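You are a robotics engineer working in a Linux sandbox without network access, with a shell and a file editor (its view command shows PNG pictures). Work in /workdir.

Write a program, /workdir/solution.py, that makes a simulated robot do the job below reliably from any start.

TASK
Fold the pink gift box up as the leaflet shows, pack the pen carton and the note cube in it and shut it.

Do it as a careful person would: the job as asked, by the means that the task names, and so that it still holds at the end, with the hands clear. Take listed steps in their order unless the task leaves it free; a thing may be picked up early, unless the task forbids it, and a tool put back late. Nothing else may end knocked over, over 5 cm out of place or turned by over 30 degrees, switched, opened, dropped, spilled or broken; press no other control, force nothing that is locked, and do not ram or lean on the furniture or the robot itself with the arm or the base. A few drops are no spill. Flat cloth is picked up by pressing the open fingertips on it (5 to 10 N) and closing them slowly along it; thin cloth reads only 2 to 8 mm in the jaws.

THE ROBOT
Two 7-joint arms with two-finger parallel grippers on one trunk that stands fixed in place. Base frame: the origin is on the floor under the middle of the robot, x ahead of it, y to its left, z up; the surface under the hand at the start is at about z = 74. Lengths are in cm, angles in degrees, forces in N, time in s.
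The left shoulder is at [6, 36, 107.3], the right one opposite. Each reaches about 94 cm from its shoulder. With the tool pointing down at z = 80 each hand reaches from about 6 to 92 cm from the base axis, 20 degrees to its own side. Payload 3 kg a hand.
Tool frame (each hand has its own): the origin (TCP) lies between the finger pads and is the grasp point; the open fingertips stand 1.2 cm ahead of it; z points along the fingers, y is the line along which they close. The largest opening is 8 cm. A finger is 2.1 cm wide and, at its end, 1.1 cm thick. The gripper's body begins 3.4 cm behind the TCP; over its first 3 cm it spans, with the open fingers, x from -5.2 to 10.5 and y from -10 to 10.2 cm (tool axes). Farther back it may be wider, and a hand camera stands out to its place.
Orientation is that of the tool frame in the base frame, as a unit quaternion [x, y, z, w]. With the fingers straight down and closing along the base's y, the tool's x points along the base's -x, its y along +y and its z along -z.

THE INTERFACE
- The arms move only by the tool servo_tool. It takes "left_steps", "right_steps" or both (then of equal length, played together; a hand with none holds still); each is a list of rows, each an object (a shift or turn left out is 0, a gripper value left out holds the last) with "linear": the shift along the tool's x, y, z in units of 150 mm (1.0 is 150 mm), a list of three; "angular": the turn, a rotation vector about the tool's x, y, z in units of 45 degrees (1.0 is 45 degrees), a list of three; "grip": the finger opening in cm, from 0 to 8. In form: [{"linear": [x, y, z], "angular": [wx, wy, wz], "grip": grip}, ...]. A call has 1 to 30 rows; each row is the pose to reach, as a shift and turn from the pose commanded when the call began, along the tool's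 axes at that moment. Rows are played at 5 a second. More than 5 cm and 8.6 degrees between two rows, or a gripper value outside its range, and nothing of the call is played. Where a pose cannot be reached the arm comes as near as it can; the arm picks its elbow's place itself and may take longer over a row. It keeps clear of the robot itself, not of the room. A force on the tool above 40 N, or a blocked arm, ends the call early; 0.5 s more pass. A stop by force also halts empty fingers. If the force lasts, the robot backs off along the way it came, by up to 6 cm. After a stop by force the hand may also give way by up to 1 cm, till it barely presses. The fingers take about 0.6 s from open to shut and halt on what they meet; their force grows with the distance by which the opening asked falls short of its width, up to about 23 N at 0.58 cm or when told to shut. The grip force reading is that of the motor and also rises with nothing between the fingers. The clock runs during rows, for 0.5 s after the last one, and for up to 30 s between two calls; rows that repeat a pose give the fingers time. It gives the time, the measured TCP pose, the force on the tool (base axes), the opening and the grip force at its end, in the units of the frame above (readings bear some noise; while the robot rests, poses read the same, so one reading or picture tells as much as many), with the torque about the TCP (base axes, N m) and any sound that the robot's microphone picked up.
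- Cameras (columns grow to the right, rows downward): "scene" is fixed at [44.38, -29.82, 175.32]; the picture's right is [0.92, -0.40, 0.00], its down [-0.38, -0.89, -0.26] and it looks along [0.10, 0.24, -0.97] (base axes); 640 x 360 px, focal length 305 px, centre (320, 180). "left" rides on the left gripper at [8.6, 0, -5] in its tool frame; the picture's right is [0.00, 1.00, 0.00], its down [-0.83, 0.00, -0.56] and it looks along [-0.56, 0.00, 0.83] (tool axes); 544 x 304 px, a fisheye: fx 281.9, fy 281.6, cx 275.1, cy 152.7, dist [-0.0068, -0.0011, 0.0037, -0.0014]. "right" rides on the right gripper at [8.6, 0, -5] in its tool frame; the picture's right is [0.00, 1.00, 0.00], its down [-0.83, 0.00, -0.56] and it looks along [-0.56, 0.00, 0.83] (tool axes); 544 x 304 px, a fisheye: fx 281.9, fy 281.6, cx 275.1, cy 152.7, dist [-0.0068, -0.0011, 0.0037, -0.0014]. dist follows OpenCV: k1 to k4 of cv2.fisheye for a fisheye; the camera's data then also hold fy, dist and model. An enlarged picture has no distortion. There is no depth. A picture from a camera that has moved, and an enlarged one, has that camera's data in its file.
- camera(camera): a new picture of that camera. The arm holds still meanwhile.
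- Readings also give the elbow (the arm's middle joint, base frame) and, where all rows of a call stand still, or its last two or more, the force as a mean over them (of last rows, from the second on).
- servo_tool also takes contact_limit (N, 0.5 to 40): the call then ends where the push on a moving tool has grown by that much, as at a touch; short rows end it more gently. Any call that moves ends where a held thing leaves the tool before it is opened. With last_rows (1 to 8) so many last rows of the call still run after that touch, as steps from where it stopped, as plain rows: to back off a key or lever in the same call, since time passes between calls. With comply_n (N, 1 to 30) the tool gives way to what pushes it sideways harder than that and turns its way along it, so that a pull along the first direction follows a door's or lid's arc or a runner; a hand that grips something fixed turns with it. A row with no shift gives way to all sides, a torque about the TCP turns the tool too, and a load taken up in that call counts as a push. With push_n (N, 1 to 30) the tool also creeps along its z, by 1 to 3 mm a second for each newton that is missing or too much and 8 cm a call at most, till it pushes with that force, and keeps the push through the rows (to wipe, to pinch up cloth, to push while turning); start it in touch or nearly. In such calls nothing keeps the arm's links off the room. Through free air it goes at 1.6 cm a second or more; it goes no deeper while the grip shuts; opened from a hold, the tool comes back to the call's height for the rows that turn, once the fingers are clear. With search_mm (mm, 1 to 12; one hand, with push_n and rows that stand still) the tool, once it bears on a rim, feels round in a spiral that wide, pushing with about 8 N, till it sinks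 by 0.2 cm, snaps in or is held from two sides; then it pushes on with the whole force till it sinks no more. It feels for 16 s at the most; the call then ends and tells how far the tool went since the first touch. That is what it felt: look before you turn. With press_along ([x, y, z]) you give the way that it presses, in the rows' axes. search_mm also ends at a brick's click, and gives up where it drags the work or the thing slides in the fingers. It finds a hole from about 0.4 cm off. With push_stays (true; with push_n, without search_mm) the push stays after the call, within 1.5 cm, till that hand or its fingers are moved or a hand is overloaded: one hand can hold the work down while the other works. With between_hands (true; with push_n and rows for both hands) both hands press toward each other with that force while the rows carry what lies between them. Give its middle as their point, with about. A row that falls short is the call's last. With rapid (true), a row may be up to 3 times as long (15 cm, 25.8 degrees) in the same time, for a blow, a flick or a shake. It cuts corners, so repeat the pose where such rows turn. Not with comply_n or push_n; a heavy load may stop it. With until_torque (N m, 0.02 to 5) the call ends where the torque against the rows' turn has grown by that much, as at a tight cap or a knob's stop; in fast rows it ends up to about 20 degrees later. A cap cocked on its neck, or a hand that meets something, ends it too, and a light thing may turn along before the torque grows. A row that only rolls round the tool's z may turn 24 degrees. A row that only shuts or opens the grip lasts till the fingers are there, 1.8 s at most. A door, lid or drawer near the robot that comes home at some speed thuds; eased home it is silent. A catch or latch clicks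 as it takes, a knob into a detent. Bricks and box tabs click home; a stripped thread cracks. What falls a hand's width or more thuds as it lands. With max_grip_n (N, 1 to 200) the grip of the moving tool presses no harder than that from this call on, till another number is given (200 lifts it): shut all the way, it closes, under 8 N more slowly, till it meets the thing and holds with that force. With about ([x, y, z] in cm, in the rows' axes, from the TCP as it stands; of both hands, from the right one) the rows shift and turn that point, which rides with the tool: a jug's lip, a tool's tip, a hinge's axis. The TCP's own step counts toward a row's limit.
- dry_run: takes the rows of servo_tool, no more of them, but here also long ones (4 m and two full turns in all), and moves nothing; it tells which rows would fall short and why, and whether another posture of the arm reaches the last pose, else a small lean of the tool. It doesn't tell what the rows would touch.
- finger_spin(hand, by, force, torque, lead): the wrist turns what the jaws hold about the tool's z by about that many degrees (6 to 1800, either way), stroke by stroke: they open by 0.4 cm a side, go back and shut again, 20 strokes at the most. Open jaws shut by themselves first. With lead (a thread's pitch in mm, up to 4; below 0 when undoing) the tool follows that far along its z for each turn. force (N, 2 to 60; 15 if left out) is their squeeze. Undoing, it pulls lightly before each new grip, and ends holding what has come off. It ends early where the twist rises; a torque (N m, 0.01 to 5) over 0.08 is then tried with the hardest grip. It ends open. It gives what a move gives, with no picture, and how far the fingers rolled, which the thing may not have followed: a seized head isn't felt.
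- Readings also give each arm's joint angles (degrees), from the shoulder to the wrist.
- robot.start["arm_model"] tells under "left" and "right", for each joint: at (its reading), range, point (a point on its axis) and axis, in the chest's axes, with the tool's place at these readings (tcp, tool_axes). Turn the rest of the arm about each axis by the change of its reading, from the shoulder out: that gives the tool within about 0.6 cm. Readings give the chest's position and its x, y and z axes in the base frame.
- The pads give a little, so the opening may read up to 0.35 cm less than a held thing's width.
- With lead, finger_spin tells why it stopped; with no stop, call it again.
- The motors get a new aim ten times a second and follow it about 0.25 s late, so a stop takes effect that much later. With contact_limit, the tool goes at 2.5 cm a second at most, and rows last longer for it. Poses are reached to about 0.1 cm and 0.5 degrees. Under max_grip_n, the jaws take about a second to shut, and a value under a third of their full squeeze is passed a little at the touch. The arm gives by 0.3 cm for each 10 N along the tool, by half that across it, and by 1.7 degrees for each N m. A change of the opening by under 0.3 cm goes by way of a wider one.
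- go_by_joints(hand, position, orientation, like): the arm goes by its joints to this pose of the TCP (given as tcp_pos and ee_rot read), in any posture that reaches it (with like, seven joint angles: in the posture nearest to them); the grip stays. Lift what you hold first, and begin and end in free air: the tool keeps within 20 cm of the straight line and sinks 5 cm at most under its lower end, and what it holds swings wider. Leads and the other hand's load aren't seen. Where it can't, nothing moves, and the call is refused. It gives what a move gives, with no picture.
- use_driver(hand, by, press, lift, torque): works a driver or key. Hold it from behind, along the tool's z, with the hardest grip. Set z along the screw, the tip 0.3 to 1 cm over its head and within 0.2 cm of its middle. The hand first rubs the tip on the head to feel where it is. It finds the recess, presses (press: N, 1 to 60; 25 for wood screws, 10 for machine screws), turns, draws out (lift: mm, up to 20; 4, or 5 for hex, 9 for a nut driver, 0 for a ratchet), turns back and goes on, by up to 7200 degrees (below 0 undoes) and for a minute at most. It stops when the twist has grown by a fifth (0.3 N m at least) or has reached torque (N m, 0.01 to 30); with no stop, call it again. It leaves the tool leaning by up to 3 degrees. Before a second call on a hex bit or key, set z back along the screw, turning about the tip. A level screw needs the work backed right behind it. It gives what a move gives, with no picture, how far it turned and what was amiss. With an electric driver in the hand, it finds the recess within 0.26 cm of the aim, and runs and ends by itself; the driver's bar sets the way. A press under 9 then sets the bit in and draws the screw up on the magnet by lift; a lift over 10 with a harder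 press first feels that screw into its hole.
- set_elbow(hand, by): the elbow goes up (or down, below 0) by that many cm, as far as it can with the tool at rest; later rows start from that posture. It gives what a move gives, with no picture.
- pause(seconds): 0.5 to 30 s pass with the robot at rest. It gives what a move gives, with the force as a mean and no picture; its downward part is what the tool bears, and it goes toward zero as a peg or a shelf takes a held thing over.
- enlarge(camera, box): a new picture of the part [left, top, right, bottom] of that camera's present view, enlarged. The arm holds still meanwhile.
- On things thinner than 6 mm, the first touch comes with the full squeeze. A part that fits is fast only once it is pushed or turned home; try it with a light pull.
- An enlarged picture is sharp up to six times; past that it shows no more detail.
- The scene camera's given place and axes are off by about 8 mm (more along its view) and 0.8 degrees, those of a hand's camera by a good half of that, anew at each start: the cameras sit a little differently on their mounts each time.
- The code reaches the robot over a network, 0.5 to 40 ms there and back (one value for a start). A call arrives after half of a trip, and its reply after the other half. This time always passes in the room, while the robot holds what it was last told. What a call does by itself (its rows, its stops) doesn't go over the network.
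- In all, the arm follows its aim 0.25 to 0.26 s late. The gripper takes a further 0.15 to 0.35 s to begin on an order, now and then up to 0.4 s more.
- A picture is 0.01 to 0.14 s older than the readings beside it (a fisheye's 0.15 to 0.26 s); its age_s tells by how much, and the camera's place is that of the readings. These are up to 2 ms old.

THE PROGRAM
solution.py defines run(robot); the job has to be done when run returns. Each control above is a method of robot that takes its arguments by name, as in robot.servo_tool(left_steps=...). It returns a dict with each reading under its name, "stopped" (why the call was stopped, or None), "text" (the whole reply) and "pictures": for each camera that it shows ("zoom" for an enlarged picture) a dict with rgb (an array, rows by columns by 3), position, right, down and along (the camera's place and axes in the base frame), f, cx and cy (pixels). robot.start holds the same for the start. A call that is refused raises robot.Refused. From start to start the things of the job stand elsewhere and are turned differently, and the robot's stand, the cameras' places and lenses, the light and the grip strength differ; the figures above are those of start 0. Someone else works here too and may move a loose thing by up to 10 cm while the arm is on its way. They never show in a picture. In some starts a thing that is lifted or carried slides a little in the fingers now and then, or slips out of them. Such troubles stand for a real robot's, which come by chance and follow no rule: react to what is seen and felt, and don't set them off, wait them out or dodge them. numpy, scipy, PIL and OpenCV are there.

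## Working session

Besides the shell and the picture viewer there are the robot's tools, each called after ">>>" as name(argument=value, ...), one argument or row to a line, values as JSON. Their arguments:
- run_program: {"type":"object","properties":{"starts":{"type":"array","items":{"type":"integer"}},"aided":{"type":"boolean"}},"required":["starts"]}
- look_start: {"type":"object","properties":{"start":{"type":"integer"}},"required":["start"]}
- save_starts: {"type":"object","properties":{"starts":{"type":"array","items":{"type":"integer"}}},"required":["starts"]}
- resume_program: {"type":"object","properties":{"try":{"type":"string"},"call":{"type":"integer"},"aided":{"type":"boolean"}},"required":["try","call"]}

Start 0 reads:
time_s: 0.0
left_tcp_pos: [65.26, 14.28, 107.73]
left_ee_rot: [0.0, 1.0, 0.0, 0.0]
left_contact_force: [-0.1, -0.9, 0.0]
left_moment: [-0.02, 0.01, -0.01]
left_finger_gap: 8.02
left_gripper_force: 0.1
left_joint angles: [16.0, 14.3, 4.6, 98.8, -1.2, 66.9, 21.0]
left_elbow: [20.84, 31.08, 135.88]
right_tcp_pos: [52.72, -26.02, 97.47]
right_ee_rot: [0.0, 1.0, 0.0, 0.0]
right_contact_force: [0.0, 0.4, 0.6]
right_moment: [-0.03, 0.0, 0.02]
right_finger_gap: 7.98
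right_gripper_force: 0.0
right_joint angles: [7.1, -4.2, 5.0, 139.1, 0.5, 45.1, 11.6]
right_elbow: [11.66, -34.64, 139.19]
chest position: [-0.01, 0.01, 107.32]
chest axes: [[1.0, 0.0004, 0.0], [-0.0004, 1.0, 0.0], [0.0, 0.0, 1.0]]
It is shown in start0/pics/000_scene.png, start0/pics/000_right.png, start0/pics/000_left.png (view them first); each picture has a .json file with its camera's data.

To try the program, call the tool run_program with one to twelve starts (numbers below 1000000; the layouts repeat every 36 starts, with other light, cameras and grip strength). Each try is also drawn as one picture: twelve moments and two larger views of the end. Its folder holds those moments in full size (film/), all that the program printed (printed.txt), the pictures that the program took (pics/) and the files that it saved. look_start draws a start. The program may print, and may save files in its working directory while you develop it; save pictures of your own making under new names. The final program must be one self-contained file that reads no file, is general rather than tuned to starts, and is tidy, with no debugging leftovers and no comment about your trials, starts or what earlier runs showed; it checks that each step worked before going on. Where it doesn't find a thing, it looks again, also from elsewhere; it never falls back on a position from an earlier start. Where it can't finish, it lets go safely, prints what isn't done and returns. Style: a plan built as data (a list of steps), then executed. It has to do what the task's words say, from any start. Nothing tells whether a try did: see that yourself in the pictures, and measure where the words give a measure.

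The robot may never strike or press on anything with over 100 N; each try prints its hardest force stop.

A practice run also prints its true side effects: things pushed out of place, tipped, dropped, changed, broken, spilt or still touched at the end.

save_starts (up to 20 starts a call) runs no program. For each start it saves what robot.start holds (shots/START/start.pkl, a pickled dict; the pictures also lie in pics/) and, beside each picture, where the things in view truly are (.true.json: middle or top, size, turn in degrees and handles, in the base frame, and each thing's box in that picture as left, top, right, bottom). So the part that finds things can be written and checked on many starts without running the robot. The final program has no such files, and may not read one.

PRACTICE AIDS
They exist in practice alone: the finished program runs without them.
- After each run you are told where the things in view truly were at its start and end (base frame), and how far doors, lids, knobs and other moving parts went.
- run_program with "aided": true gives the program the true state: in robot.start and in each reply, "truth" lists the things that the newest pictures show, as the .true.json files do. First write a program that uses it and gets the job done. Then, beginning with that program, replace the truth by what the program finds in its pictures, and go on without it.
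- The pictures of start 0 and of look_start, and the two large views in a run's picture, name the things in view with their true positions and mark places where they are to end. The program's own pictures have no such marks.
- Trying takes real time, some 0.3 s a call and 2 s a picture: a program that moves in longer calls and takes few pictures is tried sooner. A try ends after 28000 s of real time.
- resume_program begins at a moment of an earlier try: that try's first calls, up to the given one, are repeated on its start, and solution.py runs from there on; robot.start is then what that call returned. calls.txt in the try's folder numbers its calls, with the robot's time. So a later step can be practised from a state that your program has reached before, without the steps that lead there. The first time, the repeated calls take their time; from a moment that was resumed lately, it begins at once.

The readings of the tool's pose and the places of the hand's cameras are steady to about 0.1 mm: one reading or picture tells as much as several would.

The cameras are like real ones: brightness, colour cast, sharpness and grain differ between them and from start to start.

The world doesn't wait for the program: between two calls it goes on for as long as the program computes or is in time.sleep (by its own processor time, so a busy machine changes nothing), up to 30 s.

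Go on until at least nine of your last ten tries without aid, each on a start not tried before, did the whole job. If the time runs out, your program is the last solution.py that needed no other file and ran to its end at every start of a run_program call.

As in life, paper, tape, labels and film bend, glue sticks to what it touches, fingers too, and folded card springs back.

```bash
cd /workdir; ls -laR . | head -50; cat start0/pics/*.json; nproc; free -g; python3 --version
```

```text
.:
total 16
drwxr-xr-x  4 agent agent 4096 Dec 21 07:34 .
drwxr-xr-x 22 root  root  4096 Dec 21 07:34 ..
drwxr-xr-x  2 agent agent 4096 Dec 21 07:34 pics
drwxr-xr-x  3 agent agent 4096 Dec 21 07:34 start0

./pics:
total 8
drwxr-xr-x 2 agent agent 4096 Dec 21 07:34 .
drwxr-xr-x 4 agent agent 4096 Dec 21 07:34 ..

./start0:
total 12
drwxr-xr-x 3 agent agent 4096 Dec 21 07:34 .
drwxr-xr-x 4 agent agent 4096 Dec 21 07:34 ..
drwxr-xr-x 2 agent agent 4096 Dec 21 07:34 pics

./start0/pics:
total 772
drwxr-xr-x 2 agent agent   4096 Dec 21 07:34 .
drwxr-xr-x 3 agent agent   4096 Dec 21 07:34 ..
-rw-r--r-- 1 agent agent    270 Jan  1  1970 000_left.json
-rw-r--r-- 1 agent agent 222489 Jan  1  1970 000_left.png
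-rw-r--r-- 1 agent agent    270 Jan  1  1970 000_right.json
-rw-r--r-- 1 agent agent 214816 Jan  1  1970 000_right.png
-rw-r--r-- 1 agent agent    197 Jan  1  1970 000_scene.json
-rw-r--r-- 1 agent agent 324192 Jan  1  1970 000_scene.png
{"position": [56.76, 14.2, 112.78], "right": [-0.0008, 1.0, 0.0008], "down": [0.8277, 0.0002, 0.5613], "along": [0.5613, 0.0012, -0.8277], "f": 281.9, "cx": 275.1, "cy": 152.7, "fy": 281.6, "dist": [-0.0068, -0.0011, 0.0037, -0.0014], "model": "fisheye", "age_s": 0.241}{"position": [44.05, -26.05, 102.5], "right": [-0.001, 1.0, 0.0009], "down": [0.8274, 0.0003, 0.5617], "along": [0.5617, 0.0014, -0.8274], "f": 281.9, "cx": 275.1, "cy": 152.7, "fy": 281.6, "dist": [-0.0068, -0.0011, 0.0037, -0.0014], "model": "fisheye", "age_s": 0.217}{"position": [44.38, -29.82, 175.32], "right": [0.9181, -0.3964, 0.0], "down": [-0.3829, -0.8866, -0.2594], "along": [0.1028, 0.2381, -0.9658], "f": 304.6, "cx": 320.0, "cy": 180.0, "age_s": 0.135}2
               total        used        free      shared  buff/cache   available
Mem:               3           0           3           0           0           3
Swap:              0           0           0
Python 3.13.15
```

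View /workdir/start0/pics/000_scene.png

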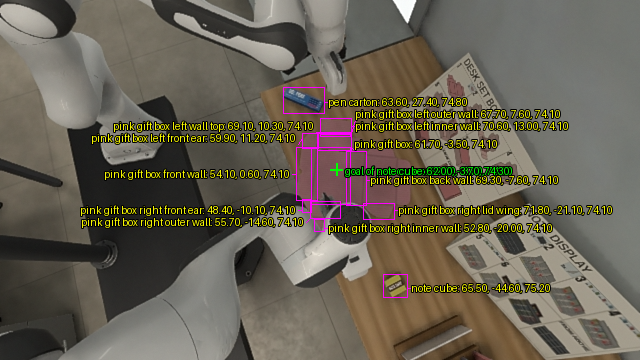

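View /workdir/start0/pics/000_right.png

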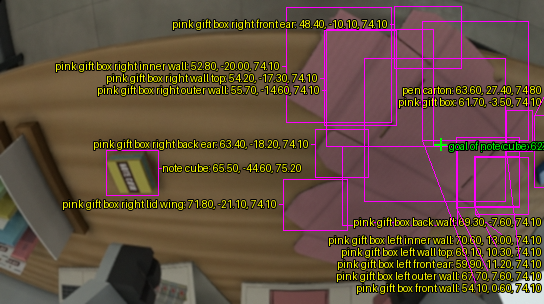

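View /workdir/start0/pics/000_left.png

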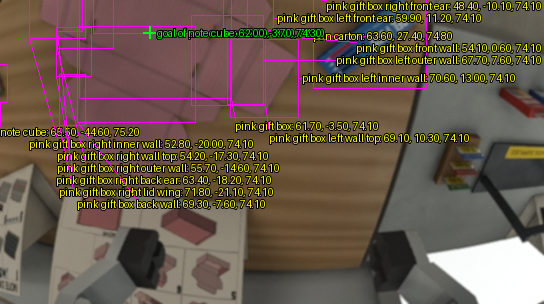

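>>> save_starts(
  starts=[0,1,2,3,4,5,6,7,8,9,10,11,12,13,14,15,16,17,18,19],
)

```text
shots/0: start.pkl, pics/000_scene.true.json, pics/000_right.true.json, pics/000_left.true.json
shots/1: start.pkl, pics/000_scene.true.json, pics/000_right.true.json, pics/000_left.true.json
shots/2: start.pkl, pics/000_scene.true.json, pics/000_right.true.json, pics/000_left.true.json
shots/3: start.pkl, pics/000_scene.true.json, pics/000_right.true.json, pics/000_left.true.json
shots/4: start.pkl, pics/000_scene.true.json, pics/000_right.true.json, pics/000_left.true.json
shots/5: start.pkl, pics/000_scene.true.json, pics/000_right.true.json, pics/000_left.true.json
shots/6: start.pkl, pics/000_scene.true.json, pics/000_right.true.json, pics/000_left.true.json
shots/7: start.pkl, pics/000_scene.true.json, pics/000_right.true.json, pics/000_left.true.json
shots/8: start.pkl, pics/000_scene.true.json, pics/000_right.true.json, pics/000_left.true.json
shots/9: start.pkl, pics/000_scene.true.json, pics/000_right.true.json, pics/000_left.true.json
shots/10: start.pkl, pics/000_scene.true.json, pics/000_right.true.json, pics/000_left.true.json
shots/11: start.pkl, pics/000_scene.true.json, pics/000_right.true.json, pics/000_left.true.json
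shots/12: start.pkl, pics/000_scene.true.json, pics/000_right.true.json, pics/000_left.true.json
shots/13: start.pkl, pics/000_scene.true.json, pics/000_right.true.json, pics/000_left.true.json
shots/14: start.pkl, pics/000_scene.true.json, pics/000_right.true.json, pics/000_left.true.json
shots/15: start.pkl, pics/000_scene.true.json, pics/000_right.true.json, pics/000_left.true.json
shots/16: start.pkl, pics/000_scene.true.json, pics/000_right.true.json, pics/000_left.true.json
shots/17: start.pkl, pics/000_scene.true.json, pics/000_right.true.json, pics/000_left.true.json
shots/18: start.pkl, pics/000_scene.true.json, pics/000_right.true.json, pics/000_left.true.json
shots/19: start.pkl, pics/000_scene.true.json, pics/000_right.true.json, pics/000_left.true.json
```

>>> save_starts(
  starts=[20,21,22,23,24,25,26,27,28,29,30,31,32,33,34,35],
)

```text
shots/20: start.pkl, pics/000_scene.true.json, pics/000_right.true.json, pics/000_left.true.json
shots/21: start.pkl, pics/000_scene.true.json, pics/000_right.true.json, pics/000_left.true.json
shots/22: start.pkl, pics/000_scene.true.json, pics/000_right.true.json, pics/000_left.true.json
shots/23: start.pkl, pics/000_scene.true.json, pics/000_right.true.json, pics/000_left.true.json
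shots/24: start.pkl, pics/000_scene.true.json, pics/000_right.true.json, pics/000_left.true.json
shots/25: start.pkl, pics/000_scene.true.json, pics/000_right.true.json, pics/000_left.true.json
shots/26: start.pkl, pics/000_scene.true.json, pics/000_right.true.json, pics/000_left.true.json
shots/27: start.pkl, pics/000_scene.true.json, pics/000_right.true.json, pics/000_left.true.json
shots/28: start.pkl, pics/000_scene.true.json, pics/000_right.true.json, pics/000_left.true.json
shots/29: start.pkl, pics/000_scene.true.json, pics/000_right.true.json, pics/000_left.true.json
shots/30: start.pkl, pics/000_scene.true.json, pics/000_right.true.json, pics/000_left.true.json
shots/31: start.pkl, pics/000_scene.true.json, pics/000_right.true.json, pics/000_left.true.json
shots/32: start.pkl, pics/000_scene.true.json, pics/000_right.true.json, pics/000_left.true.json
shots/33: start.pkl, pics/000_scene.true.json, pics/000_right.true.json, pics/000_left.true.json
shots/34: start.pkl, pics/000_scene.true.json, pics/000_right.true.json, pics/000_left.true.json
shots/35: start.pkl, pics/000_scene.true.json, pics/000_right.true.json, pics/000_left.true.json
```

```bash
cd /workdir; ls -R shots/0; cat shots/0/pics/000_scene.true.json; echo; python3 -c "
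import pickle
s=pickle.load(open('shots/0/start.pkl','rb'))
for k,v in s.items():
    if k=='pictures':
        for c,p in v.items(): print(c,{a:(b if a!='rgb' else b.shape) for a,b in p.items()})
    else: print(k,v)
"
```

```text
shots/0:
pics
start.pkl

shots/0/pics:
000_left.json
000_left.png
000_left.true.json
000_right.json
000_right.png
000_right.true.json
000_scene.json
000_scene.png
000_scene.true.json
{"time_s": 0.0, "things": [{"name": "pink gift box", "centre": [61.7, -3.5, 74.1], "size": [19.6, 11.8, 0.3], "yaw": -118.0, "tilt": 0, "foot_top_z": [74.0, 74.3], "box": [311, 147, 350, 204]}, {"name": "pen carton", "centre": [63.6, 27.4, 74.8], "size": [15.0, 4.2, 1.7], "yaw": -48.0, "tilt": 0, "foot_top_z": [74.0, 75.7], "box": [283, 87, 324, 113]}, {"name": "pink gift box inside", "top": [62.0, -3.7, 74.3], "size": [15.2, 9.1], "yaw": -118.0}, {"name": "note cube", "centre": [65.5, -44.6, 75.2], "size": [5.1, 5.1, 2.4], "yaw": 3.0, "tilt": 0, "foot_top_z": [74.0, 76.4], "box": [383, 274, 407, 297]}, {"name": "pink gift box right inner wall", "centre": [52.8, -20.0, 74.1], "handles": [[51.9, -21.7, 74.1]], "moves": "turns", "axis": [-0.88, 0.47, 0.0], "pivot": [54.1, -17.6, 74.1], "now": 0.0, "shut_open": [90.0, 0.0], "box": [314, 219, 324, 231]}, {"name": "pink gift box right wall top", "centre": [54.2, -17.3, 74.1], "moves": "turns", "axis": [-0.88, 0.47, 0.0], "pivot": [54.4, -17.0, 74.1], "now": 0.0, "shut_open": [90.0, 0.0]}, {"name": "pink gift box right outer wall", "centre": [55.7, -14.6, 74.1], "moves": "turns", "axis": [-0.88, 0.47, 0.0], "pivot": [57.0, -12.1, 74.1], "now": -0.0, "shut_open": [90.0, 0.0], "box": [310, 201, 340, 218]}, {"name": "pink gift box right back ear", "centre": [63.4, -18.2, 74.1], "handles": [[62.1, -19.8, 74.1]], "moves": "turns",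 "axis": [-0.88, 0.47, 0.0], "pivot": [64.9, -16.0, 74.1], "now": 0.0, "shut_open": [90.0, 0.0]}, {"name": "pink gift box right front ear", "centre": [48.4, -10.1, 74.1], "handles": [[47.8, -12.1, 74.1]], "moves": "turns", "axis": [-0.88, 0.47, 0.0], "pivot": [49.5, -7.7, 74.1], "now": -0.0, "shut_open": [90.0, 0.0], "box": [302, 199, 311, 212]}, {"name": "pink gift box right lid wing", "centre": [71.8, -21.1, 74.1], "handles": [[72.1, -23.3, 74.1]], "moves": "turns", "axis": [-0.88, 0.47, 0.0], "pivot": [72.5, -19.2, 74.1], "now": 0.0, "shut_open": [90.0, 0.0], "box": [363, 203, 394, 219]}, {"name": "pink gift box left inner wall", "centre": [70.6, 13.0, 74.1], "handles": [[71.5, 14.7, 74.1]], "moves": "turns", "axis": [0.88, -0.47, 0.0], "pivot": [69.3, 10.6, 74.1], "now": 0.0, "shut_open": [90.0, 0.0], "box": [320, 118, 351, 134]}, {"name": "pink gift box left wall top", "centre": [69.1, 10.3, 74.1], "moves": "turns", "axis": [0.88, -0.47, 0.0], "pivot": [69.0, 10.0, 74.1], "now": 0.0, "shut_open": [90.0, 0.0], "box": [320, 132, 350, 136]}, {"name": "pink gift box back wall", "centre": [69.3, -7.6, 74.1], "moves": "turns", "axis": [-0.47, -0.88, 0.0], "pivot": [66.9, -6.3, 74.1], "now": -0.0, "shut_open": [90.0, 0.0], "box": [346, 151, 366, 205]}, {"name": "pink gift box left front ear", "centre": [59.9, 11.2, 74.1], "handles": [[61.3, 12.8, 74.1]], "moves": "turns", "axis": [0.88, -0.47, 0.0], "pivot": [58.5, 9.0, 74.1], "now": -0.0, "shut_open": [90.0, 0.0], "box": [302, 133, 318, 148]}, {"name": "pink gift box left outer wall", "centre": [67.7, 7.6, 74.1], "moves": "turns", "axis": [0.88, -0.47, 0.0], "pivot": [66.4, 5.2, 74.1], "now": -0.0, "shut_open": [90.0, 0.0], "box": [317, 133, 351, 150]}, {"name": "pink gift box front wall", "centre": [54.1, 0.6, 74.1], "moves":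 "turns", "axis": [0.47, 0.88, 0.0], "pivot": [56.5, -0.7, 74.1], "now": 0.0, "shut_open": [90.0, 0.0], "box": [296, 147, 317, 200]}]}
stopped None
text time_s: 0.0
left_tcp_pos: [65.26, 14.28, 107.73]
left_ee_rot: [0.0, 1.0, 0.0, 0.0]
left_contact_force: [-0.1, -0.9, 0.0]
left_moment: [-0.02, 0.01, -0.01]
left_finger_gap: 8.02
left_gripper_force: 0.1
left_joint angles: [16.0, 14.3, 4.6, 98.8, -1.2, 66.9, 21.0]
left_elbow: [20.84, 31.08, 135.88]
right_tcp_pos: [52.72, -26.02, 97.47]
right_ee_rot: [0.0, 1.0, 0.0, 0.0]
right_contact_force: [0.0, 0.4, 0.6]
right_moment: [-0.03, 0.0, 0.02]
right_finger_gap: 7.98
right_gripper_force: 0.0
right_joint angles: [7.1, -4.2, 5.0, 139.1, 0.5, 45.1, 11.6]
right_elbow: [11.66, -34.64, 139.19]
chest position: [-0.01, 0.01, 107.32]
chest axes: [[1.0, 0.0004, 0.0], [-0.0004, 1.0, 0.0], [0.0, 0.0, 1.0]]
time_s 0.0
left_tcp_pos [65.26, 14.28, 107.73]
left_ee_rot [0.0, 1.0, 0.0, 0.0]
left_contact_force [-0.1, -0.9, 0.0]
left_moment [-0.02, 0.01, -0.01]
left_finger_gap 8.02
left_gripper_force 0.1
left_joint angles [16.0, 14.3, 4.6, 98.8, -1.2, 66.9, 21.0]
left_elbow [20.84, 31.08, 135.88]
right_tcp_pos [52.72, -26.02, 97.47]
right_ee_rot [0.0, 1.0, 0.0, 0.0]
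right_contact_force [0.0, 0.4, 0.6]
right_moment [-0.03, 0.0, 0.02]
right_finger_gap 7.98
right_gripper_force 0.0
right_joint angles [7.1, -4.2, 5.0, 139.1, 0.5, 45.1, 11.6]
right_elbow [11.66, -34.64, 139.19]
chest position [-0.01, 0.01, 107.32]
chest axes [[1.0, 0.0004, 0.0], [-0.0004, 1.0, 0.0], [0.0, 0.0, 1.0]]
scene {'position': array([ 44.38, -29.82, 175.32]), 'right': array([ 0.9181, -0.3964,  0.    ]), 'down': array([-0.3829, -0.8866, -0.2594]), 'along': array([ 0.1028,  0.2381, -0.9658]), 'f': 304.6, 'cx': 320.0, 'cy': 180.0, 'age_s': 0.135, 'rgb': (360, 640, 3)}
right {'position': array([ 44.05, -26.05, 102.5 ]), 'right': array([-1.e-03,  1.e+00,  9.e-04]), 'down': array([8.274e-01, 3.000e-04, 5.617e-01]), 'along': array([ 0.5617,  0.0014, -0.8274]), 'f': 281.9, 'cx': 275.1, 'cy': 152.7, 'fy': 281.6, 'dist': array([-0.0068, -0.0011,  0.0037, -0.0014]), 'model': 'fisheye', 'age_s': 0.217, 'rgb': (304, 544, 3)}
left {'position': array([ 56.76,  14.2 , 112.78]), 'right': array([-8.e-04,  1.e+00,  8.e-04]), 'down': array([8.277e-01, 2.000e-04, 5.613e-01]), 'along': array([ 0.5613,  0.0012, -0.8277]), 'f': 281.9, 'cx': 275.1, 'cy': 152.7, 'fy': 281.6, 'dist': array([-0.0068, -0.0011,  0.0037, -0.0014]), 'model': 'fisheye', 'age_s': 0.241, 'rgb': (304, 544, 3)}
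arm_model {'left': {'at': [16.01, 14.31, 4.6, 98.8, -1.23, 66.94, 20.97], 'range': [[-164.0, 164.0], [-99.0, 99.0], [-164.0, 164.0], [6.0, 174.0], [-164.0, 164.0], [-33.0, 179.0], [-209.0, 119.0]], 'point': [[6.0, 36.0, 0.0], [6.0, 36.0, 0.0], [13.51, 33.85, 30.62], [20.98, 31.01, 28.59], [57.06, 17.39, 21.14], [57.06, 17.39, 21.14], [65.28, 14.25, 10.43]], 'axis': [[0.0, 0.0, -1.0], [0.2757, 0.9612, 0.0], [-0.2376, 0.0682, -0.969], [0.3495, 0.9367, -0.0198], [-0.8593, 0.3289, 0.3917], [0.3575, 0.9339, 0.0], [0.0001, 0.0, 1.0]], 'slides': [False, False, False, False, False, False, False], 'tcp': [65.28, 14.25, 0.43], 'tool_axes': [[-1.0, -0.0004, 0.0001], [-0.0004, 1.0, 0.0], [-0.0001, 0.0, -1.0]]}, 'right': {'at': [7.07, -4.24, 4.96, 139.08, 0.52, 45.13, 11.63], 'range': [[-164.0, 164.0], [-99.0, 99.0], [-164.0, 164.0], [6.0, 174.0], [-164.0, 164.0], [-33.0, 179.0], [-209.0, 119.0]], 'point': [[6.0, -36.0, 0.0], [6.0, -36.0, 0.0], [3.68, -36.29, 31.51], [11.73, -34.57, 32.12], [44.07, -27.82, 10.88], [44.07, -27.82, 10.88], [52.69, -26.05, 0.18]], 'axis': [[0.0, 0.0, 1.0], [-0.123, 0.9924, 0.0], [-0.0733, -0.0091, 0.9973], [-0.2082, 0.9781, -0.0064], [0.6942, 0.1432, -0.7054], [-0.202, 0.9794, 0.0], [0.0001, 0.0, -1.0]], 'slides': [False, False, False, False, False, False, False], 'tcp': [52.69, -26.05, -9.82], 'tool_axes': [[-1.0, -0.0004, -0.0001], [-0.0004, 1.0, 0.0], [0.0001, 0.0, -1.0]]}}
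```

```bash
cd /workdir; cat > /tmp/mont.py <<'E'
import sys,cv2,numpy as np,pickle
ims=[]
for i in range(12):
    s=pickle.load(open(f'shots/{i}/start.pkl','rb'))
    im=s['pictures']['scene']['rgb'][:,:,::-1].copy()
    cv2.putText(im,str(i),(5,25),0,0.8,(0,255,255),2)
    ims.append(im)
M=np.vstack([np.hstack(ims[r*3:r*3+3]) for r in range(4)])
cv2.imwrite('/tmp/m.png',M)
E
python3 /tmp/mont.py; python3 - <<'E'
import json
for i in range(36):
    d={}
    for c in ['scene','left','right']:
        for t in json.load(open(f'/workdir/shots/{i}/pics/000_{c}.true.json'))['things']:
            d[t['name']]=t
    print(i,*[(n[:4],d[n]['centre'],d[n]['size'],d[n]['yaw']) for n in ['pink gift box','pen carton','note cube'] if n in d], [n for n in d if 'pink' not in n and n not in ('pen carton','note cube')])
E
```

```text
0 ('pink', [61.7, -3.5, 74.1], [19.6, 11.8, 0.3], -118.0) ('pen ', [63.6, 27.4, 74.8], [15.0, 4.2, 1.7], -48.0) ('note', [65.5, -44.6, 75.2], [5.1, 5.1, 2.4], 3.0) []
1 ('pink', [61.4, 15.4, 74.1], [19.6, 11.8, 0.3], -133.0) ('pen ', [57.4, 44.2, 74.8], [15.0, 4.2, 1.7], -43.0) ('note', [56.7, -11.3, 75.2], [5.1, 5.1, 2.4], 112.0) []
2 ('pink', [60.8, -9.7, 74.1], [19.6, 11.8, 0.3], -23.0) ('pen ', [59.5, 21.8, 74.8], [15.0, 4.2, 1.7], 34.0) ('note', [47.5, -47.9, 75.2], [5.1, 5.1, 2.4], 109.0) ['header sign']
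3 ('pink', [65.2, 25.0, 74.1], [19.6, 11.8, 0.3], 176.0) ('pen ', [59.5, 45.7, 74.8], [15.0, 4.2, 1.7], -177.0) ('note', [51.1, -14.9, 75.2], [5.1, 5.1, 2.4], 163.0) []
4 ('pink', [67.8, 17.1, 74.1], [19.6, 11.8, 0.3], 177.0) ('pen ', [55.9, 41.4, 74.8], [15.0, 4.2, 1.7], 96.0) ('note', [50.7, -26.1, 75.2], [5.1, 5.1, 2.4], -34.0) []
5 ('pink', [56.3, 9.7, 74.1], [19.6, 11.8, 0.3], -176.0) ('pen ', [65.9, 33.7, 74.8], [15.0, 4.2, 1.7], 30.0) ('note', [45.6, -22.1, 75.2], [5.1, 5.1, 2.4], -42.0) ['header sign']
6 ('pink', [59.6, 8.4, 74.1], [19.6, 11.8, 0.3], -146.0) ('pen ', [57.2, 38.4, 74.8], [15.0, 4.2, 1.7], -153.0) ('note', [48.2, -17.0, 75.2], [5.1, 5.1, 2.4], -139.0) ['header sign']
7 ('pink', [54.7, 10.8, 74.1], [19.6, 11.8, 0.3], -103.0) ('pen ', [62.6, 46.2, 74.8], [15.0, 4.2, 1.7], -105.0) ('note', [47.0, -18.4, 75.2], [5.1, 5.1, 2.4], 5.0) []
8 ('pink', [44.5, 6.1, 74.1], [19.6, 11.8, 0.3], -93.0) ('pen ', [66.5, 27.7, 74.8], [15.0, 4.2, 1.7], -132.0) ('note', [40.2, -30.6, 75.2], [5.1, 5.1, 2.4], 105.0) []
9 ('pink', [49.8, 5.7, 74.1], [19.6, 11.8, 0.3], -97.0) ('pen ', [47.7, 36.8, 74.8], [15.0, 4.2, 1.7], 135.0) ('note', [42.0, -29.1, 75.2], [5.1, 5.1, 2.4], 71.0) []
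10 ('pink', [51.7, 0.5, 74.1], [19.6, 11.8, 0.3], -125.0) ('pen ', [61.9, 36.9, 74.8], [15.0, 4.2, 1.7], 61.0) ('note', [46.0, -26.1, 75.2], [5.1, 5.1, 2.4], -48.0) []
11 ('pink', [55.0, -5.7, 74.1], [19.6, 11.8, 0.3], -97.0) ('pen ', [57.6, 25.2, 74.8], [15.0, 4.2, 1.7], 177.0) ('note', [66.1, -30.0, 75.2], [5.1, 5.1, 2.4], 160.0) []
12 ('pink', [58.7, 15.3, 74.1], [19.6, 11.8, 0.3], -85.0) ('pen ', [61.6, 46.7, 74.8], [15.0, 4.2, 1.7], -111.0) ('note', [74.3, -12.8, 75.2], [5.1, 5.1, 2.4], 143.0) []
13 ('pink', [56.1, 6.7, 74.1], [19.6, 11.8, 0.3], -79.0) ('pen ', [70.1, 36.7, 74.8], [15.0, 4.2, 1.7], 115.0) ('note', [57.2, -26.5, 75.2], [5.1, 5.1, 2.4], -35.0) []
14 ('pink', [47.5, 0.1, 74.1], [19.6, 11.8, 0.3], -84.0) ('pen ', [59.0, 25.3, 74.8], [15.0, 4.2, 1.7], 1.0) ('note', [49.9, -31.0, 75.2], [5.1, 5.1, 2.4], 36.0) []
15 ('pink', [54.7, 2.2, 74.1], [19.6, 11.8, 0.3], -70.0) ('pen ', [52.6, 32.2, 74.8], [15.0, 4.2, 1.7], 158.0) ('note', [43.8, -20.5, 75.2], [5.1, 5.1, 2.4], 89.0) []
16 ('pink', [42.7, 9.3, 74.1], [19.6, 11.8, 0.3], -73.0) ('pen ', [42.4, 43.0, 74.8], [15.0, 4.2, 1.7], -42.0) ('note', [43.3, -17.3, 75.2], [5.1, 5.1, 2.4], 49.0) ['hook ticket']
17 ('pink', [62.7, -2.8, 74.1], [19.6, 11.8, 0.3], 164.0) ('pen ', [55.7, 24.0, 74.8], [15.0, 4.2, 1.7], 29.0) ('note', [62.8, -35.4, 75.2], [5.1, 5.1, 2.4], -176.0) ['header sign']
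18 ('pink', [57.4, 25.2, 74.1], [19.6, 11.8, 0.3], -55.0) ('pen ', [60.7, 53.0, 74.8], [15.0, 4.2, 1.7], -96.0) ('note', [49.6, -3.5, 75.2], [5.1, 5.1, 2.4], -78.0) []
19 ('pink', [53.7, -4.8, 74.1], [19.6, 11.8, 0.3], -109.0) ('pen ', [49.2, 26.0, 74.8], [15.0, 4.2, 1.7], 59.0) ('note', [58.3, -35.9, 75.2], [5.1, 5.1, 2.4], -77.0) []
20 ('pink', [61.5, 7.6, 74.1], [19.6, 11.8, 0.3], -70.0) ('pen ', [76.9, 33.0, 74.8], [15.0, 4.2, 1.7], 163.0) ('note', [57.3, -21.7, 75.2], [5.1, 5.1, 2.4], -116.0) []
21 ('pink', [50.6, 3.6, 74.1], [19.6, 11.8, 0.3], -69.0) ('pen ', [63.2, 35.2, 74.8], [15.0, 4.2, 1.7], 165.0) ('note', [47.2, -28.3, 75.2], [5.1, 5.1, 2.4], 113.0) []
22 ('pink', [59.1, -1.4, 74.1], [19.6, 11.8, 0.3], -154.0) ('pen ', [45.5, 24.5, 74.8], [15.0, 4.2, 1.7], 151.0) ('note', [41.2, -33.6, 75.2], [5.1, 5.1, 2.4], -138.0) []
23 ('pink', [50.6, -5.6, 74.1], [19.6, 11.8, 0.3], -134.0) ('pen ', [64.1, 22.5, 74.8], [15.0, 4.2, 1.7], -65.0) ('note', [48.8, -41.4, 75.2], [5.1, 5.1, 2.4], -161.0) []
24 ('pink', [52.9, 0.0, 74.1], [19.6, 11.8, 0.3], -99.0) ('pen ', [50.4, 31.3, 74.8], [15.0, 4.2, 1.7], -60.0) ('note', [62.5, -31.4, 75.2], [5.1, 5.1, 2.4], 45.0) []
25 ('pink', [46.1, 1.3, 74.1], [19.6, 11.8, 0.3], -88.0) ('pen ', [50.9, 35.6, 74.8], [15.0, 4.2, 1.7], -154.0) ('note', [54.8, -27.7, 75.2], [5.1, 5.1, 2.4], -168.0) []
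26 ('pink', [59.4, 6.9, 74.1], [19.6, 11.8, 0.3], 140.0) ('pen ', [58.6, 30.9, 74.8], [15.0, 4.2, 1.7], -163.0) ('note', [59.0, -22.6, 75.2], [5.1, 5.1, 2.4], 39.0) []
27 ('pink', [48.8, -2.8, 74.1], [19.6, 11.8, 0.3], -85.0) ('pen ', [70.8, 22.3, 74.8], [15.0, 4.2, 1.7], 55.0) ('note', [56.4, -29.0, 75.2], [5.1, 5.1, 2.4], 87.0) []
28 ('pink', [57.4, 11.3, 74.1], [19.6, 11.8, 0.3], -177.0) ('pen ', [52.8, 36.2, 74.8], [15.0, 4.2, 1.7], 166.0) ('note', [52.8, -39.0, 75.2], [5.1, 5.1, 2.4], 169.0) []
29 ('pink', [53.3, 4.2, 74.1], [19.6, 11.8, 0.3], -72.0) ('pen ', [72.6, 31.4, 74.8], [15.0, 4.2, 1.7], 121.0) ('note', [73.0, -12.4, 75.2], [5.1, 5.1, 2.4], -31.0) ['hook ticket']
30 ('pink', [39.9, 9.7, 74.1], [19.6, 11.8, 0.3], -99.0) ('pen ', [51.0, 39.9, 74.8], [15.0, 4.2, 1.7], 87.0) ('note', [50.2, -28.3, 75.2], [5.1, 5.1, 2.4], -79.0) []
31 ('pink', [60.9, -3.5, 74.1], [19.6, 11.8, 0.3], -81.0) ('pen ', [75.2, 21.3, 74.8], [15.0, 4.2, 1.7], -19.0) ('note', [85.9, -19.0, 75.2], [5.1, 5.1, 2.4], 11.0) []
32 ('pink', [55.4, -10.8, 74.1], [19.6, 11.8, 0.3], -87.0) ('pen ', [51.4, 26.5, 74.8], [15.0, 4.2, 1.7], -127.0) ('note', [45.5, -38.2, 75.2], [5.1, 5.1, 2.4], 71.0) []
33 ('pink', [62.8, 4.7, 74.1], [19.6, 11.8, 0.3], -134.0) ('pen ', [73.8, 40.9, 74.8], [15.0, 4.2, 1.7], -73.0) ('note', [63.9, -26.3, 75.2], [5.1, 5.1, 2.4], -30.0) ['crayon box']
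34 ('pink', [54.3, 9.5, 74.1], [19.6, 11.8, 0.3], -85.0) ('pen ', [60.4, 41.7, 74.8], [15.0, 4.2, 1.7], -156.0) ('note', [70.4, -8.2, 75.2], [5.1, 5.1, 2.4], -147.0) []
35 ('pink', [46.3, 7.2, 74.1], [19.6, 11.8, 0.3], -55.0) ('pen ', [44.6, 39.0, 74.8], [15.0, 4.2, 1.7], -176.0) ('note', [42.3, -15.6, 75.2], [5.1, 5.1, 2.4], -54.0) ['leaflet']
```

View /tmp/m.png

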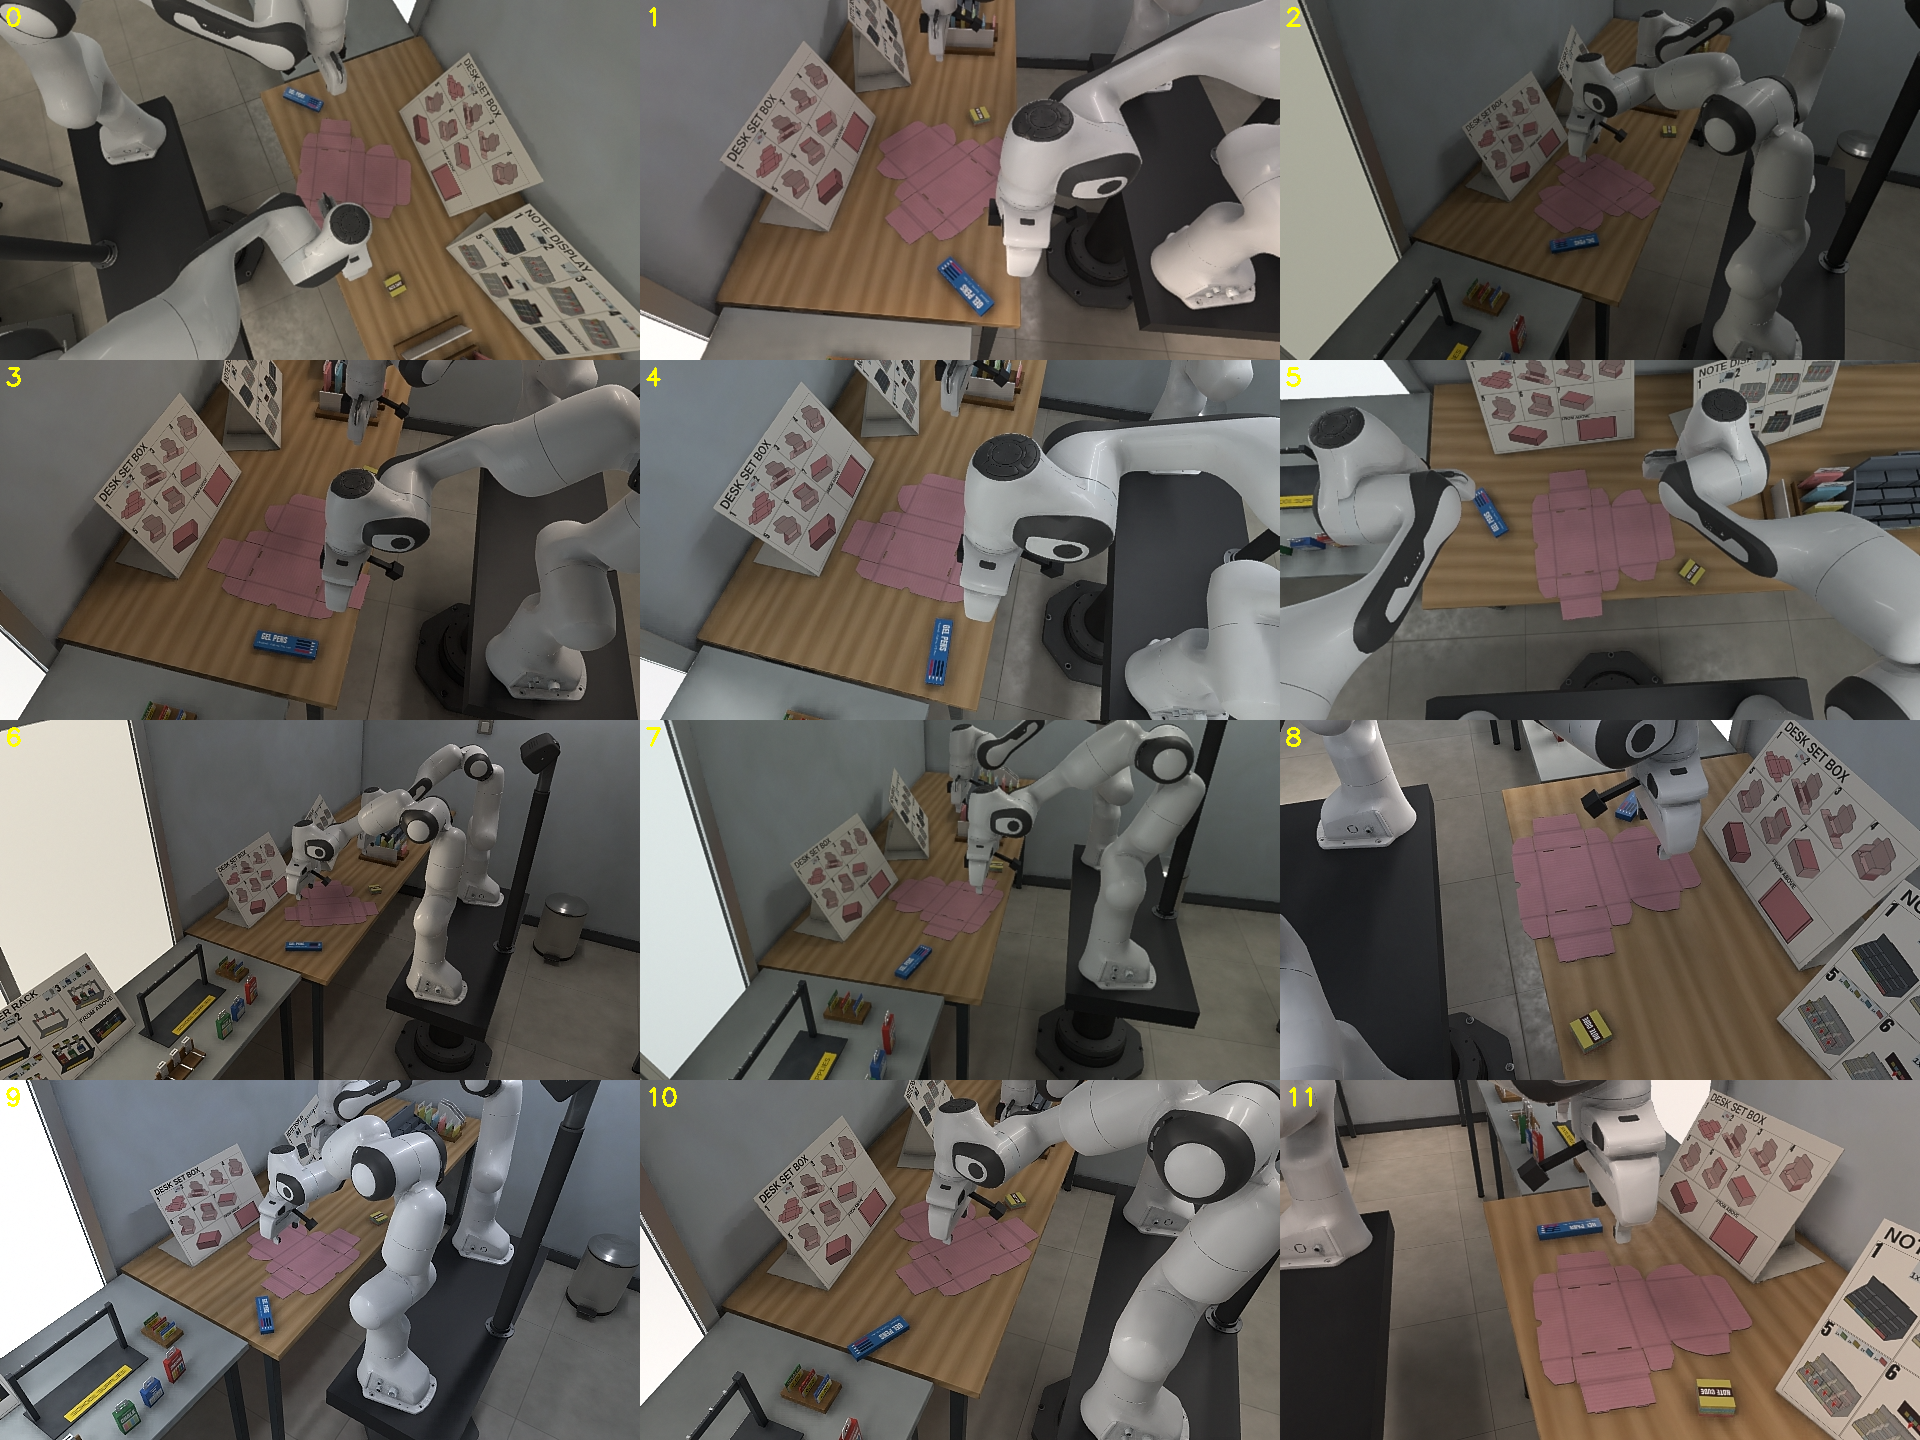

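```bash
cd /workdir; cat > solution.py <<'E'
import cv2, json, numpy as np
def run(robot):
    def z(name,cam,box):
        r=robot.enlarge(camera=cam,box=box)
        print(r['text'], r['pictures'].keys(), {k:v for k,v in r['pictures']['zoom'].items() if k!='rgb'}, r['pictures']['zoom']['rgb'].shape)
    print(json.dumps(robot.start.get('truth'),indent=0)[:100])
    z('a','scene',[420,0,640,250])
    z('a','scene',[440,10,560,110])
    z('a','scene',[520,60,640,170])
    z('a','scene',[420,70,540,170])
    z('a','scene',[210,50,430,260])
E
```

```text
(no output)
```

>>> run_program(
  starts=[8],
  aided=true,
)

```text
start 8: the program ran to its end; ended at 0 s after 5 calls; force stops 0; side effects: none; picture: runs/003_start8/film.png
truly, at the start (base frame, cm): pink gift box middle [44.5, 6.1, 74.1], turned -93.0 degrees; pen carton middle [66.5, 27.7, 74.8], turned -132.0 degrees; pink gift box inside top [44.9, 6.1, 74.3], turned -93.0 degrees; note cube middle [40.2, -30.6, 75.2], turned 105.0 degrees; pink gift box right back ear middle [52.4, -6.4, 74.1], turned to 0.0 degrees (shut 90.0, open 0.0); pink gift box right inner wall middle [43.6, -12.6, 74.1], turned to 0.0 degrees (shut 90.0, open 0.0); pink gift box right lid wing middle [61.3, -5.5, 74.1], turned to 0.0 degrees (shut 90.0, open 0.0); pink gift box right wall top middle [43.7, -9.6, 74.1], turned to 0.0 degrees (shut 90.0, open 0.0); pink gift box right outer wall middle [43.9, -6.5, 74.1], turned to -0.0 degrees (shut 90.0, open 0.0); pink gift box left inner wall middle [45.5, 24.8, 74.1], turned to 0.0 degrees (shut 90.0, open 0.0); pink gift box left back ear middle [53.6, 17.8, 74.1], turned to 0.0 degrees (shut 90.0, open 0.0); pink gift box left wall top middle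 [45.3, 21.8, 74.1], turned to 0.0 degrees (shut 90.0, open 0.0); pink gift box back wall middle [53.2, 5.7, 74.1], turned to -0.0 degrees (shut 90.0, open 0.0); pink gift box left lid wing middle [62.3, 15.9, 74.1], turned to 0.0 degrees (shut 90.0, open 0.0); pink gift box left outer wall middle [45.2, 18.7, 74.1], turned to -0.0 degrees (shut 90.0, open 0.0); pink gift box lid middle [61.7, 5.3, 74.1], turned to -0.0 degrees (shut 90.0, open 0.0)
truly, at the end (base frame, cm): pink gift box middle [44.5, 6.1, 74.1], turned -93.0 degrees; pen carton middle [66.5, 27.7, 74.8], turned -132.0 degrees; pink gift box inside top [44.9, 6.1, 74.3], turned -93.0 degrees; note cube middle [40.2, -30.6, 75.2], turned 105.0 degrees; pink gift box right back ear middle [52.4, -6.4, 74.1], turned to 0.0 degrees (shut 90.0, open 0.0); pink gift box right inner wall middle [43.6, -12.6, 74.1], turned to 0.0 degrees (shut 90.0, open 0.0); pink gift box right lid wing middle [61.3, -5.5, 74.1], turned to 0.0 degrees (shut 90.0, open 0.0); pink gift box right wall top middle [43.7, -9.6, 74.1], turned to 0.0 degrees (shut 90.0, open 0.0); pink gift box right outer wall middle [43.9, -6.5, 74.1], turned to -0.0 degrees (shut 90.0, open 0.0); pink gift box left inner wall middle [45.5, 24.8, 74.1], turned to 0.0 degrees (shut 90.0, open 0.0); pink gift box left back ear middle [53.6, 17.8, 74.1], turned to 0.0 degrees (shut 90.0, open 0.0); pink gift box left wall top middle [45.3, 21.8, 74.1], turned to 0.0 degrees (shut 90.0, open 0.0); pink gift box back wall middle [53.2, 5.7, 74.1], turned to -0.0 degrees (shut 90.0, open 0.0); pink gift box left lid wing middle [62.3, 15.9, 74.1], turned to 0.0 degrees (shut 90.0, open 0.0); pink gift box left outer wall middle [45.2, 18.7, 74.1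], turned to -0.0 degrees (shut 90.0, open 0.0); pink gift box lid middle [61.7, 5.3, 74.1], turned to -0.0 degrees (shut 90.0, open 0.0)
truly, parts that move: pink gift box right back ear turns from 90 (shut) to 0 (open) degrees: 0 at the start, 0 to 0 on the way, 0 at the end; pink gift box right inner wall turns from 90 (shut) to 0 (open) degrees: 0 at the start, 0 to 0 on the way, 0 at the end; pink gift box right lid wing turns from 90 (shut) to 0 (open) degrees: 0 at the start, 0 to 0 on the way, 0 at the end; pink gift box right wall top turns from 90 (shut) to 0 (open) degrees: 0 at the start, 0 to 0 on the way, 0 at the end; pink gift box right outer wall turns from 90 (shut) to 0 (open) degrees: -0 at the start, -0 to -0 on the way, -0 at the end; pink gift box left inner wall turns from 90 (shut) to 0 (open) degrees: 0 at the start, 0 to 0 on the way, 0 at the end; pink gift box left back ear turns from 90 (shut) to 0 (open) degrees: 0 at the start, 0 to 0 on the way, 0 at the end; pink gift box left wall top turns from 90 (shut) to 0 (open) degrees: 0 at the start, 0 to 0 on the way, 0 at the end
[
{
"name": "pink gift box",
"centre": [
44.5,
6.1,
74.1
],
"size": [
19.6,
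11.8,
0.3
],
"yaw": -93.
1.44 times; it has an f, cx and cy of its own dict_keys(['zoom']) {'position': array([ 32.14, -67.28, 149.27]), 'right': array([ 0.9684, -0.2496,  0.    ]), 'down': array([-0.1848, -0.7168, -0.6723]), 'along': array([ 0.1678,  0.651 , -0.7403]), 'f': 712.1, 'cx': 179.2, 'cy': 259.2, 'age_s': 0.123} (360, 640, 3)
3.60 times; it has an f, cx and cy of its own dict_keys(['zoom']) {'position': array([ 32.14, -67.28, 149.27]), 'right': array([ 0.9684, -0.2496,  0.    ]), 'down': array([-0.1848, -0.7168, -0.6723]), 'along': array([ 0.1678,  0.651 , -0.7403]), 'f': 1780.4, 'cx': -328.0, 'cy': 612.0, 'age_s': 0.106} (360, 640, 3)
3.27 times; it has an f, cx and cy of its own dict_keys(['zoom']) {'position': array([ 32.14, -67.28, 149.27]), 'right': array([ 0.9684, -0.2496,  0.    ]), 'down': array([-0.1848, -0.7168, -0.6723]), 'along': array([ 0.1678,  0.651 , -0.7403]), 'f': 1618.5, 'cx': -407.3, 'cy': 392.7, 'age_s': 0.079} (360, 640, 3)
3.60 times; it has an f, cx and cy of its own dict_keys(['zoom']) {'position': array([ 32.14, -67.28, 149.27]), 'right': array([ 0.9684, -0.2496,  0.    ]), 'down': array([-0.1848, -0.7168, -0.6723]), 'along': array([ 0.1678,  0.651 , -0.7403]), 'f': 1780.4, 'cx': -256.0, 'cy': 396.0, 'age_s': 0.062} (360, 640, 3)
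1.71 times; it has an f, cx and cy of its own dict_keys(['zoom']) {'position': array([ 32.14, -67.28, 149.27]), 'right': array([ 0.9684, -0.2496,  0.    ]), 'down': array([-0.1848, -0.7168, -0.6723]), 'along': array([ 0.1678,  0.651 , -0.7403]), 'f': 847.8, 'cx': 320.0, 'cy': 222.9, 'age_s': 0.102} (360, 640, 3)
```

```bash
cd /workdir; ls -R runs/003_start8; cat runs/003_start8/calls.txt; python3 - <<'E'
import cv2,glob,numpy as np
f=sorted(glob.glob('/workdir/runs/003_start8/pics/*zoom*.png'))
ims=[cv2.imread(x) for x in f]
ims.append(ims[0]*0)
cv2.imwrite('/tmp/m.png',cv2.resize(np.vstack([np.hstack(ims[i*2:i*2+2]) for i in range(3)]),None,fx=1.5,fy=1.5,interpolation=cv2.INTER_CUBIC))
E
```

```text
runs/003_start8:
calls.txt
film
film.png
pics
printed.txt
solution.py

runs/003_start8/film:
00_0s.png
01_0s.png
02_0s.png
03_0s.png
04_0s.png
05_0s.png
06_0s.png
07_0s.png
08_0s.png
09_0s.png
10_0s.png
11_0s.png

runs/003_start8/pics:
000_left.json
000_left.png
000_right.json
000_right.png
000_scene.json
000_scene.png
001_zoom.json
001_zoom.png
002_zoom.json
002_zoom.png
003_zoom.json
003_zoom.png
004_zoom.json
004_zoom.png
005_zoom.json
005_zoom.png
1 0.1 s enlarge
2 0.1 s enlarge
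3 0.2 s enlarge
4 0.2 s enlarge
5 0.3 s enlarge
```

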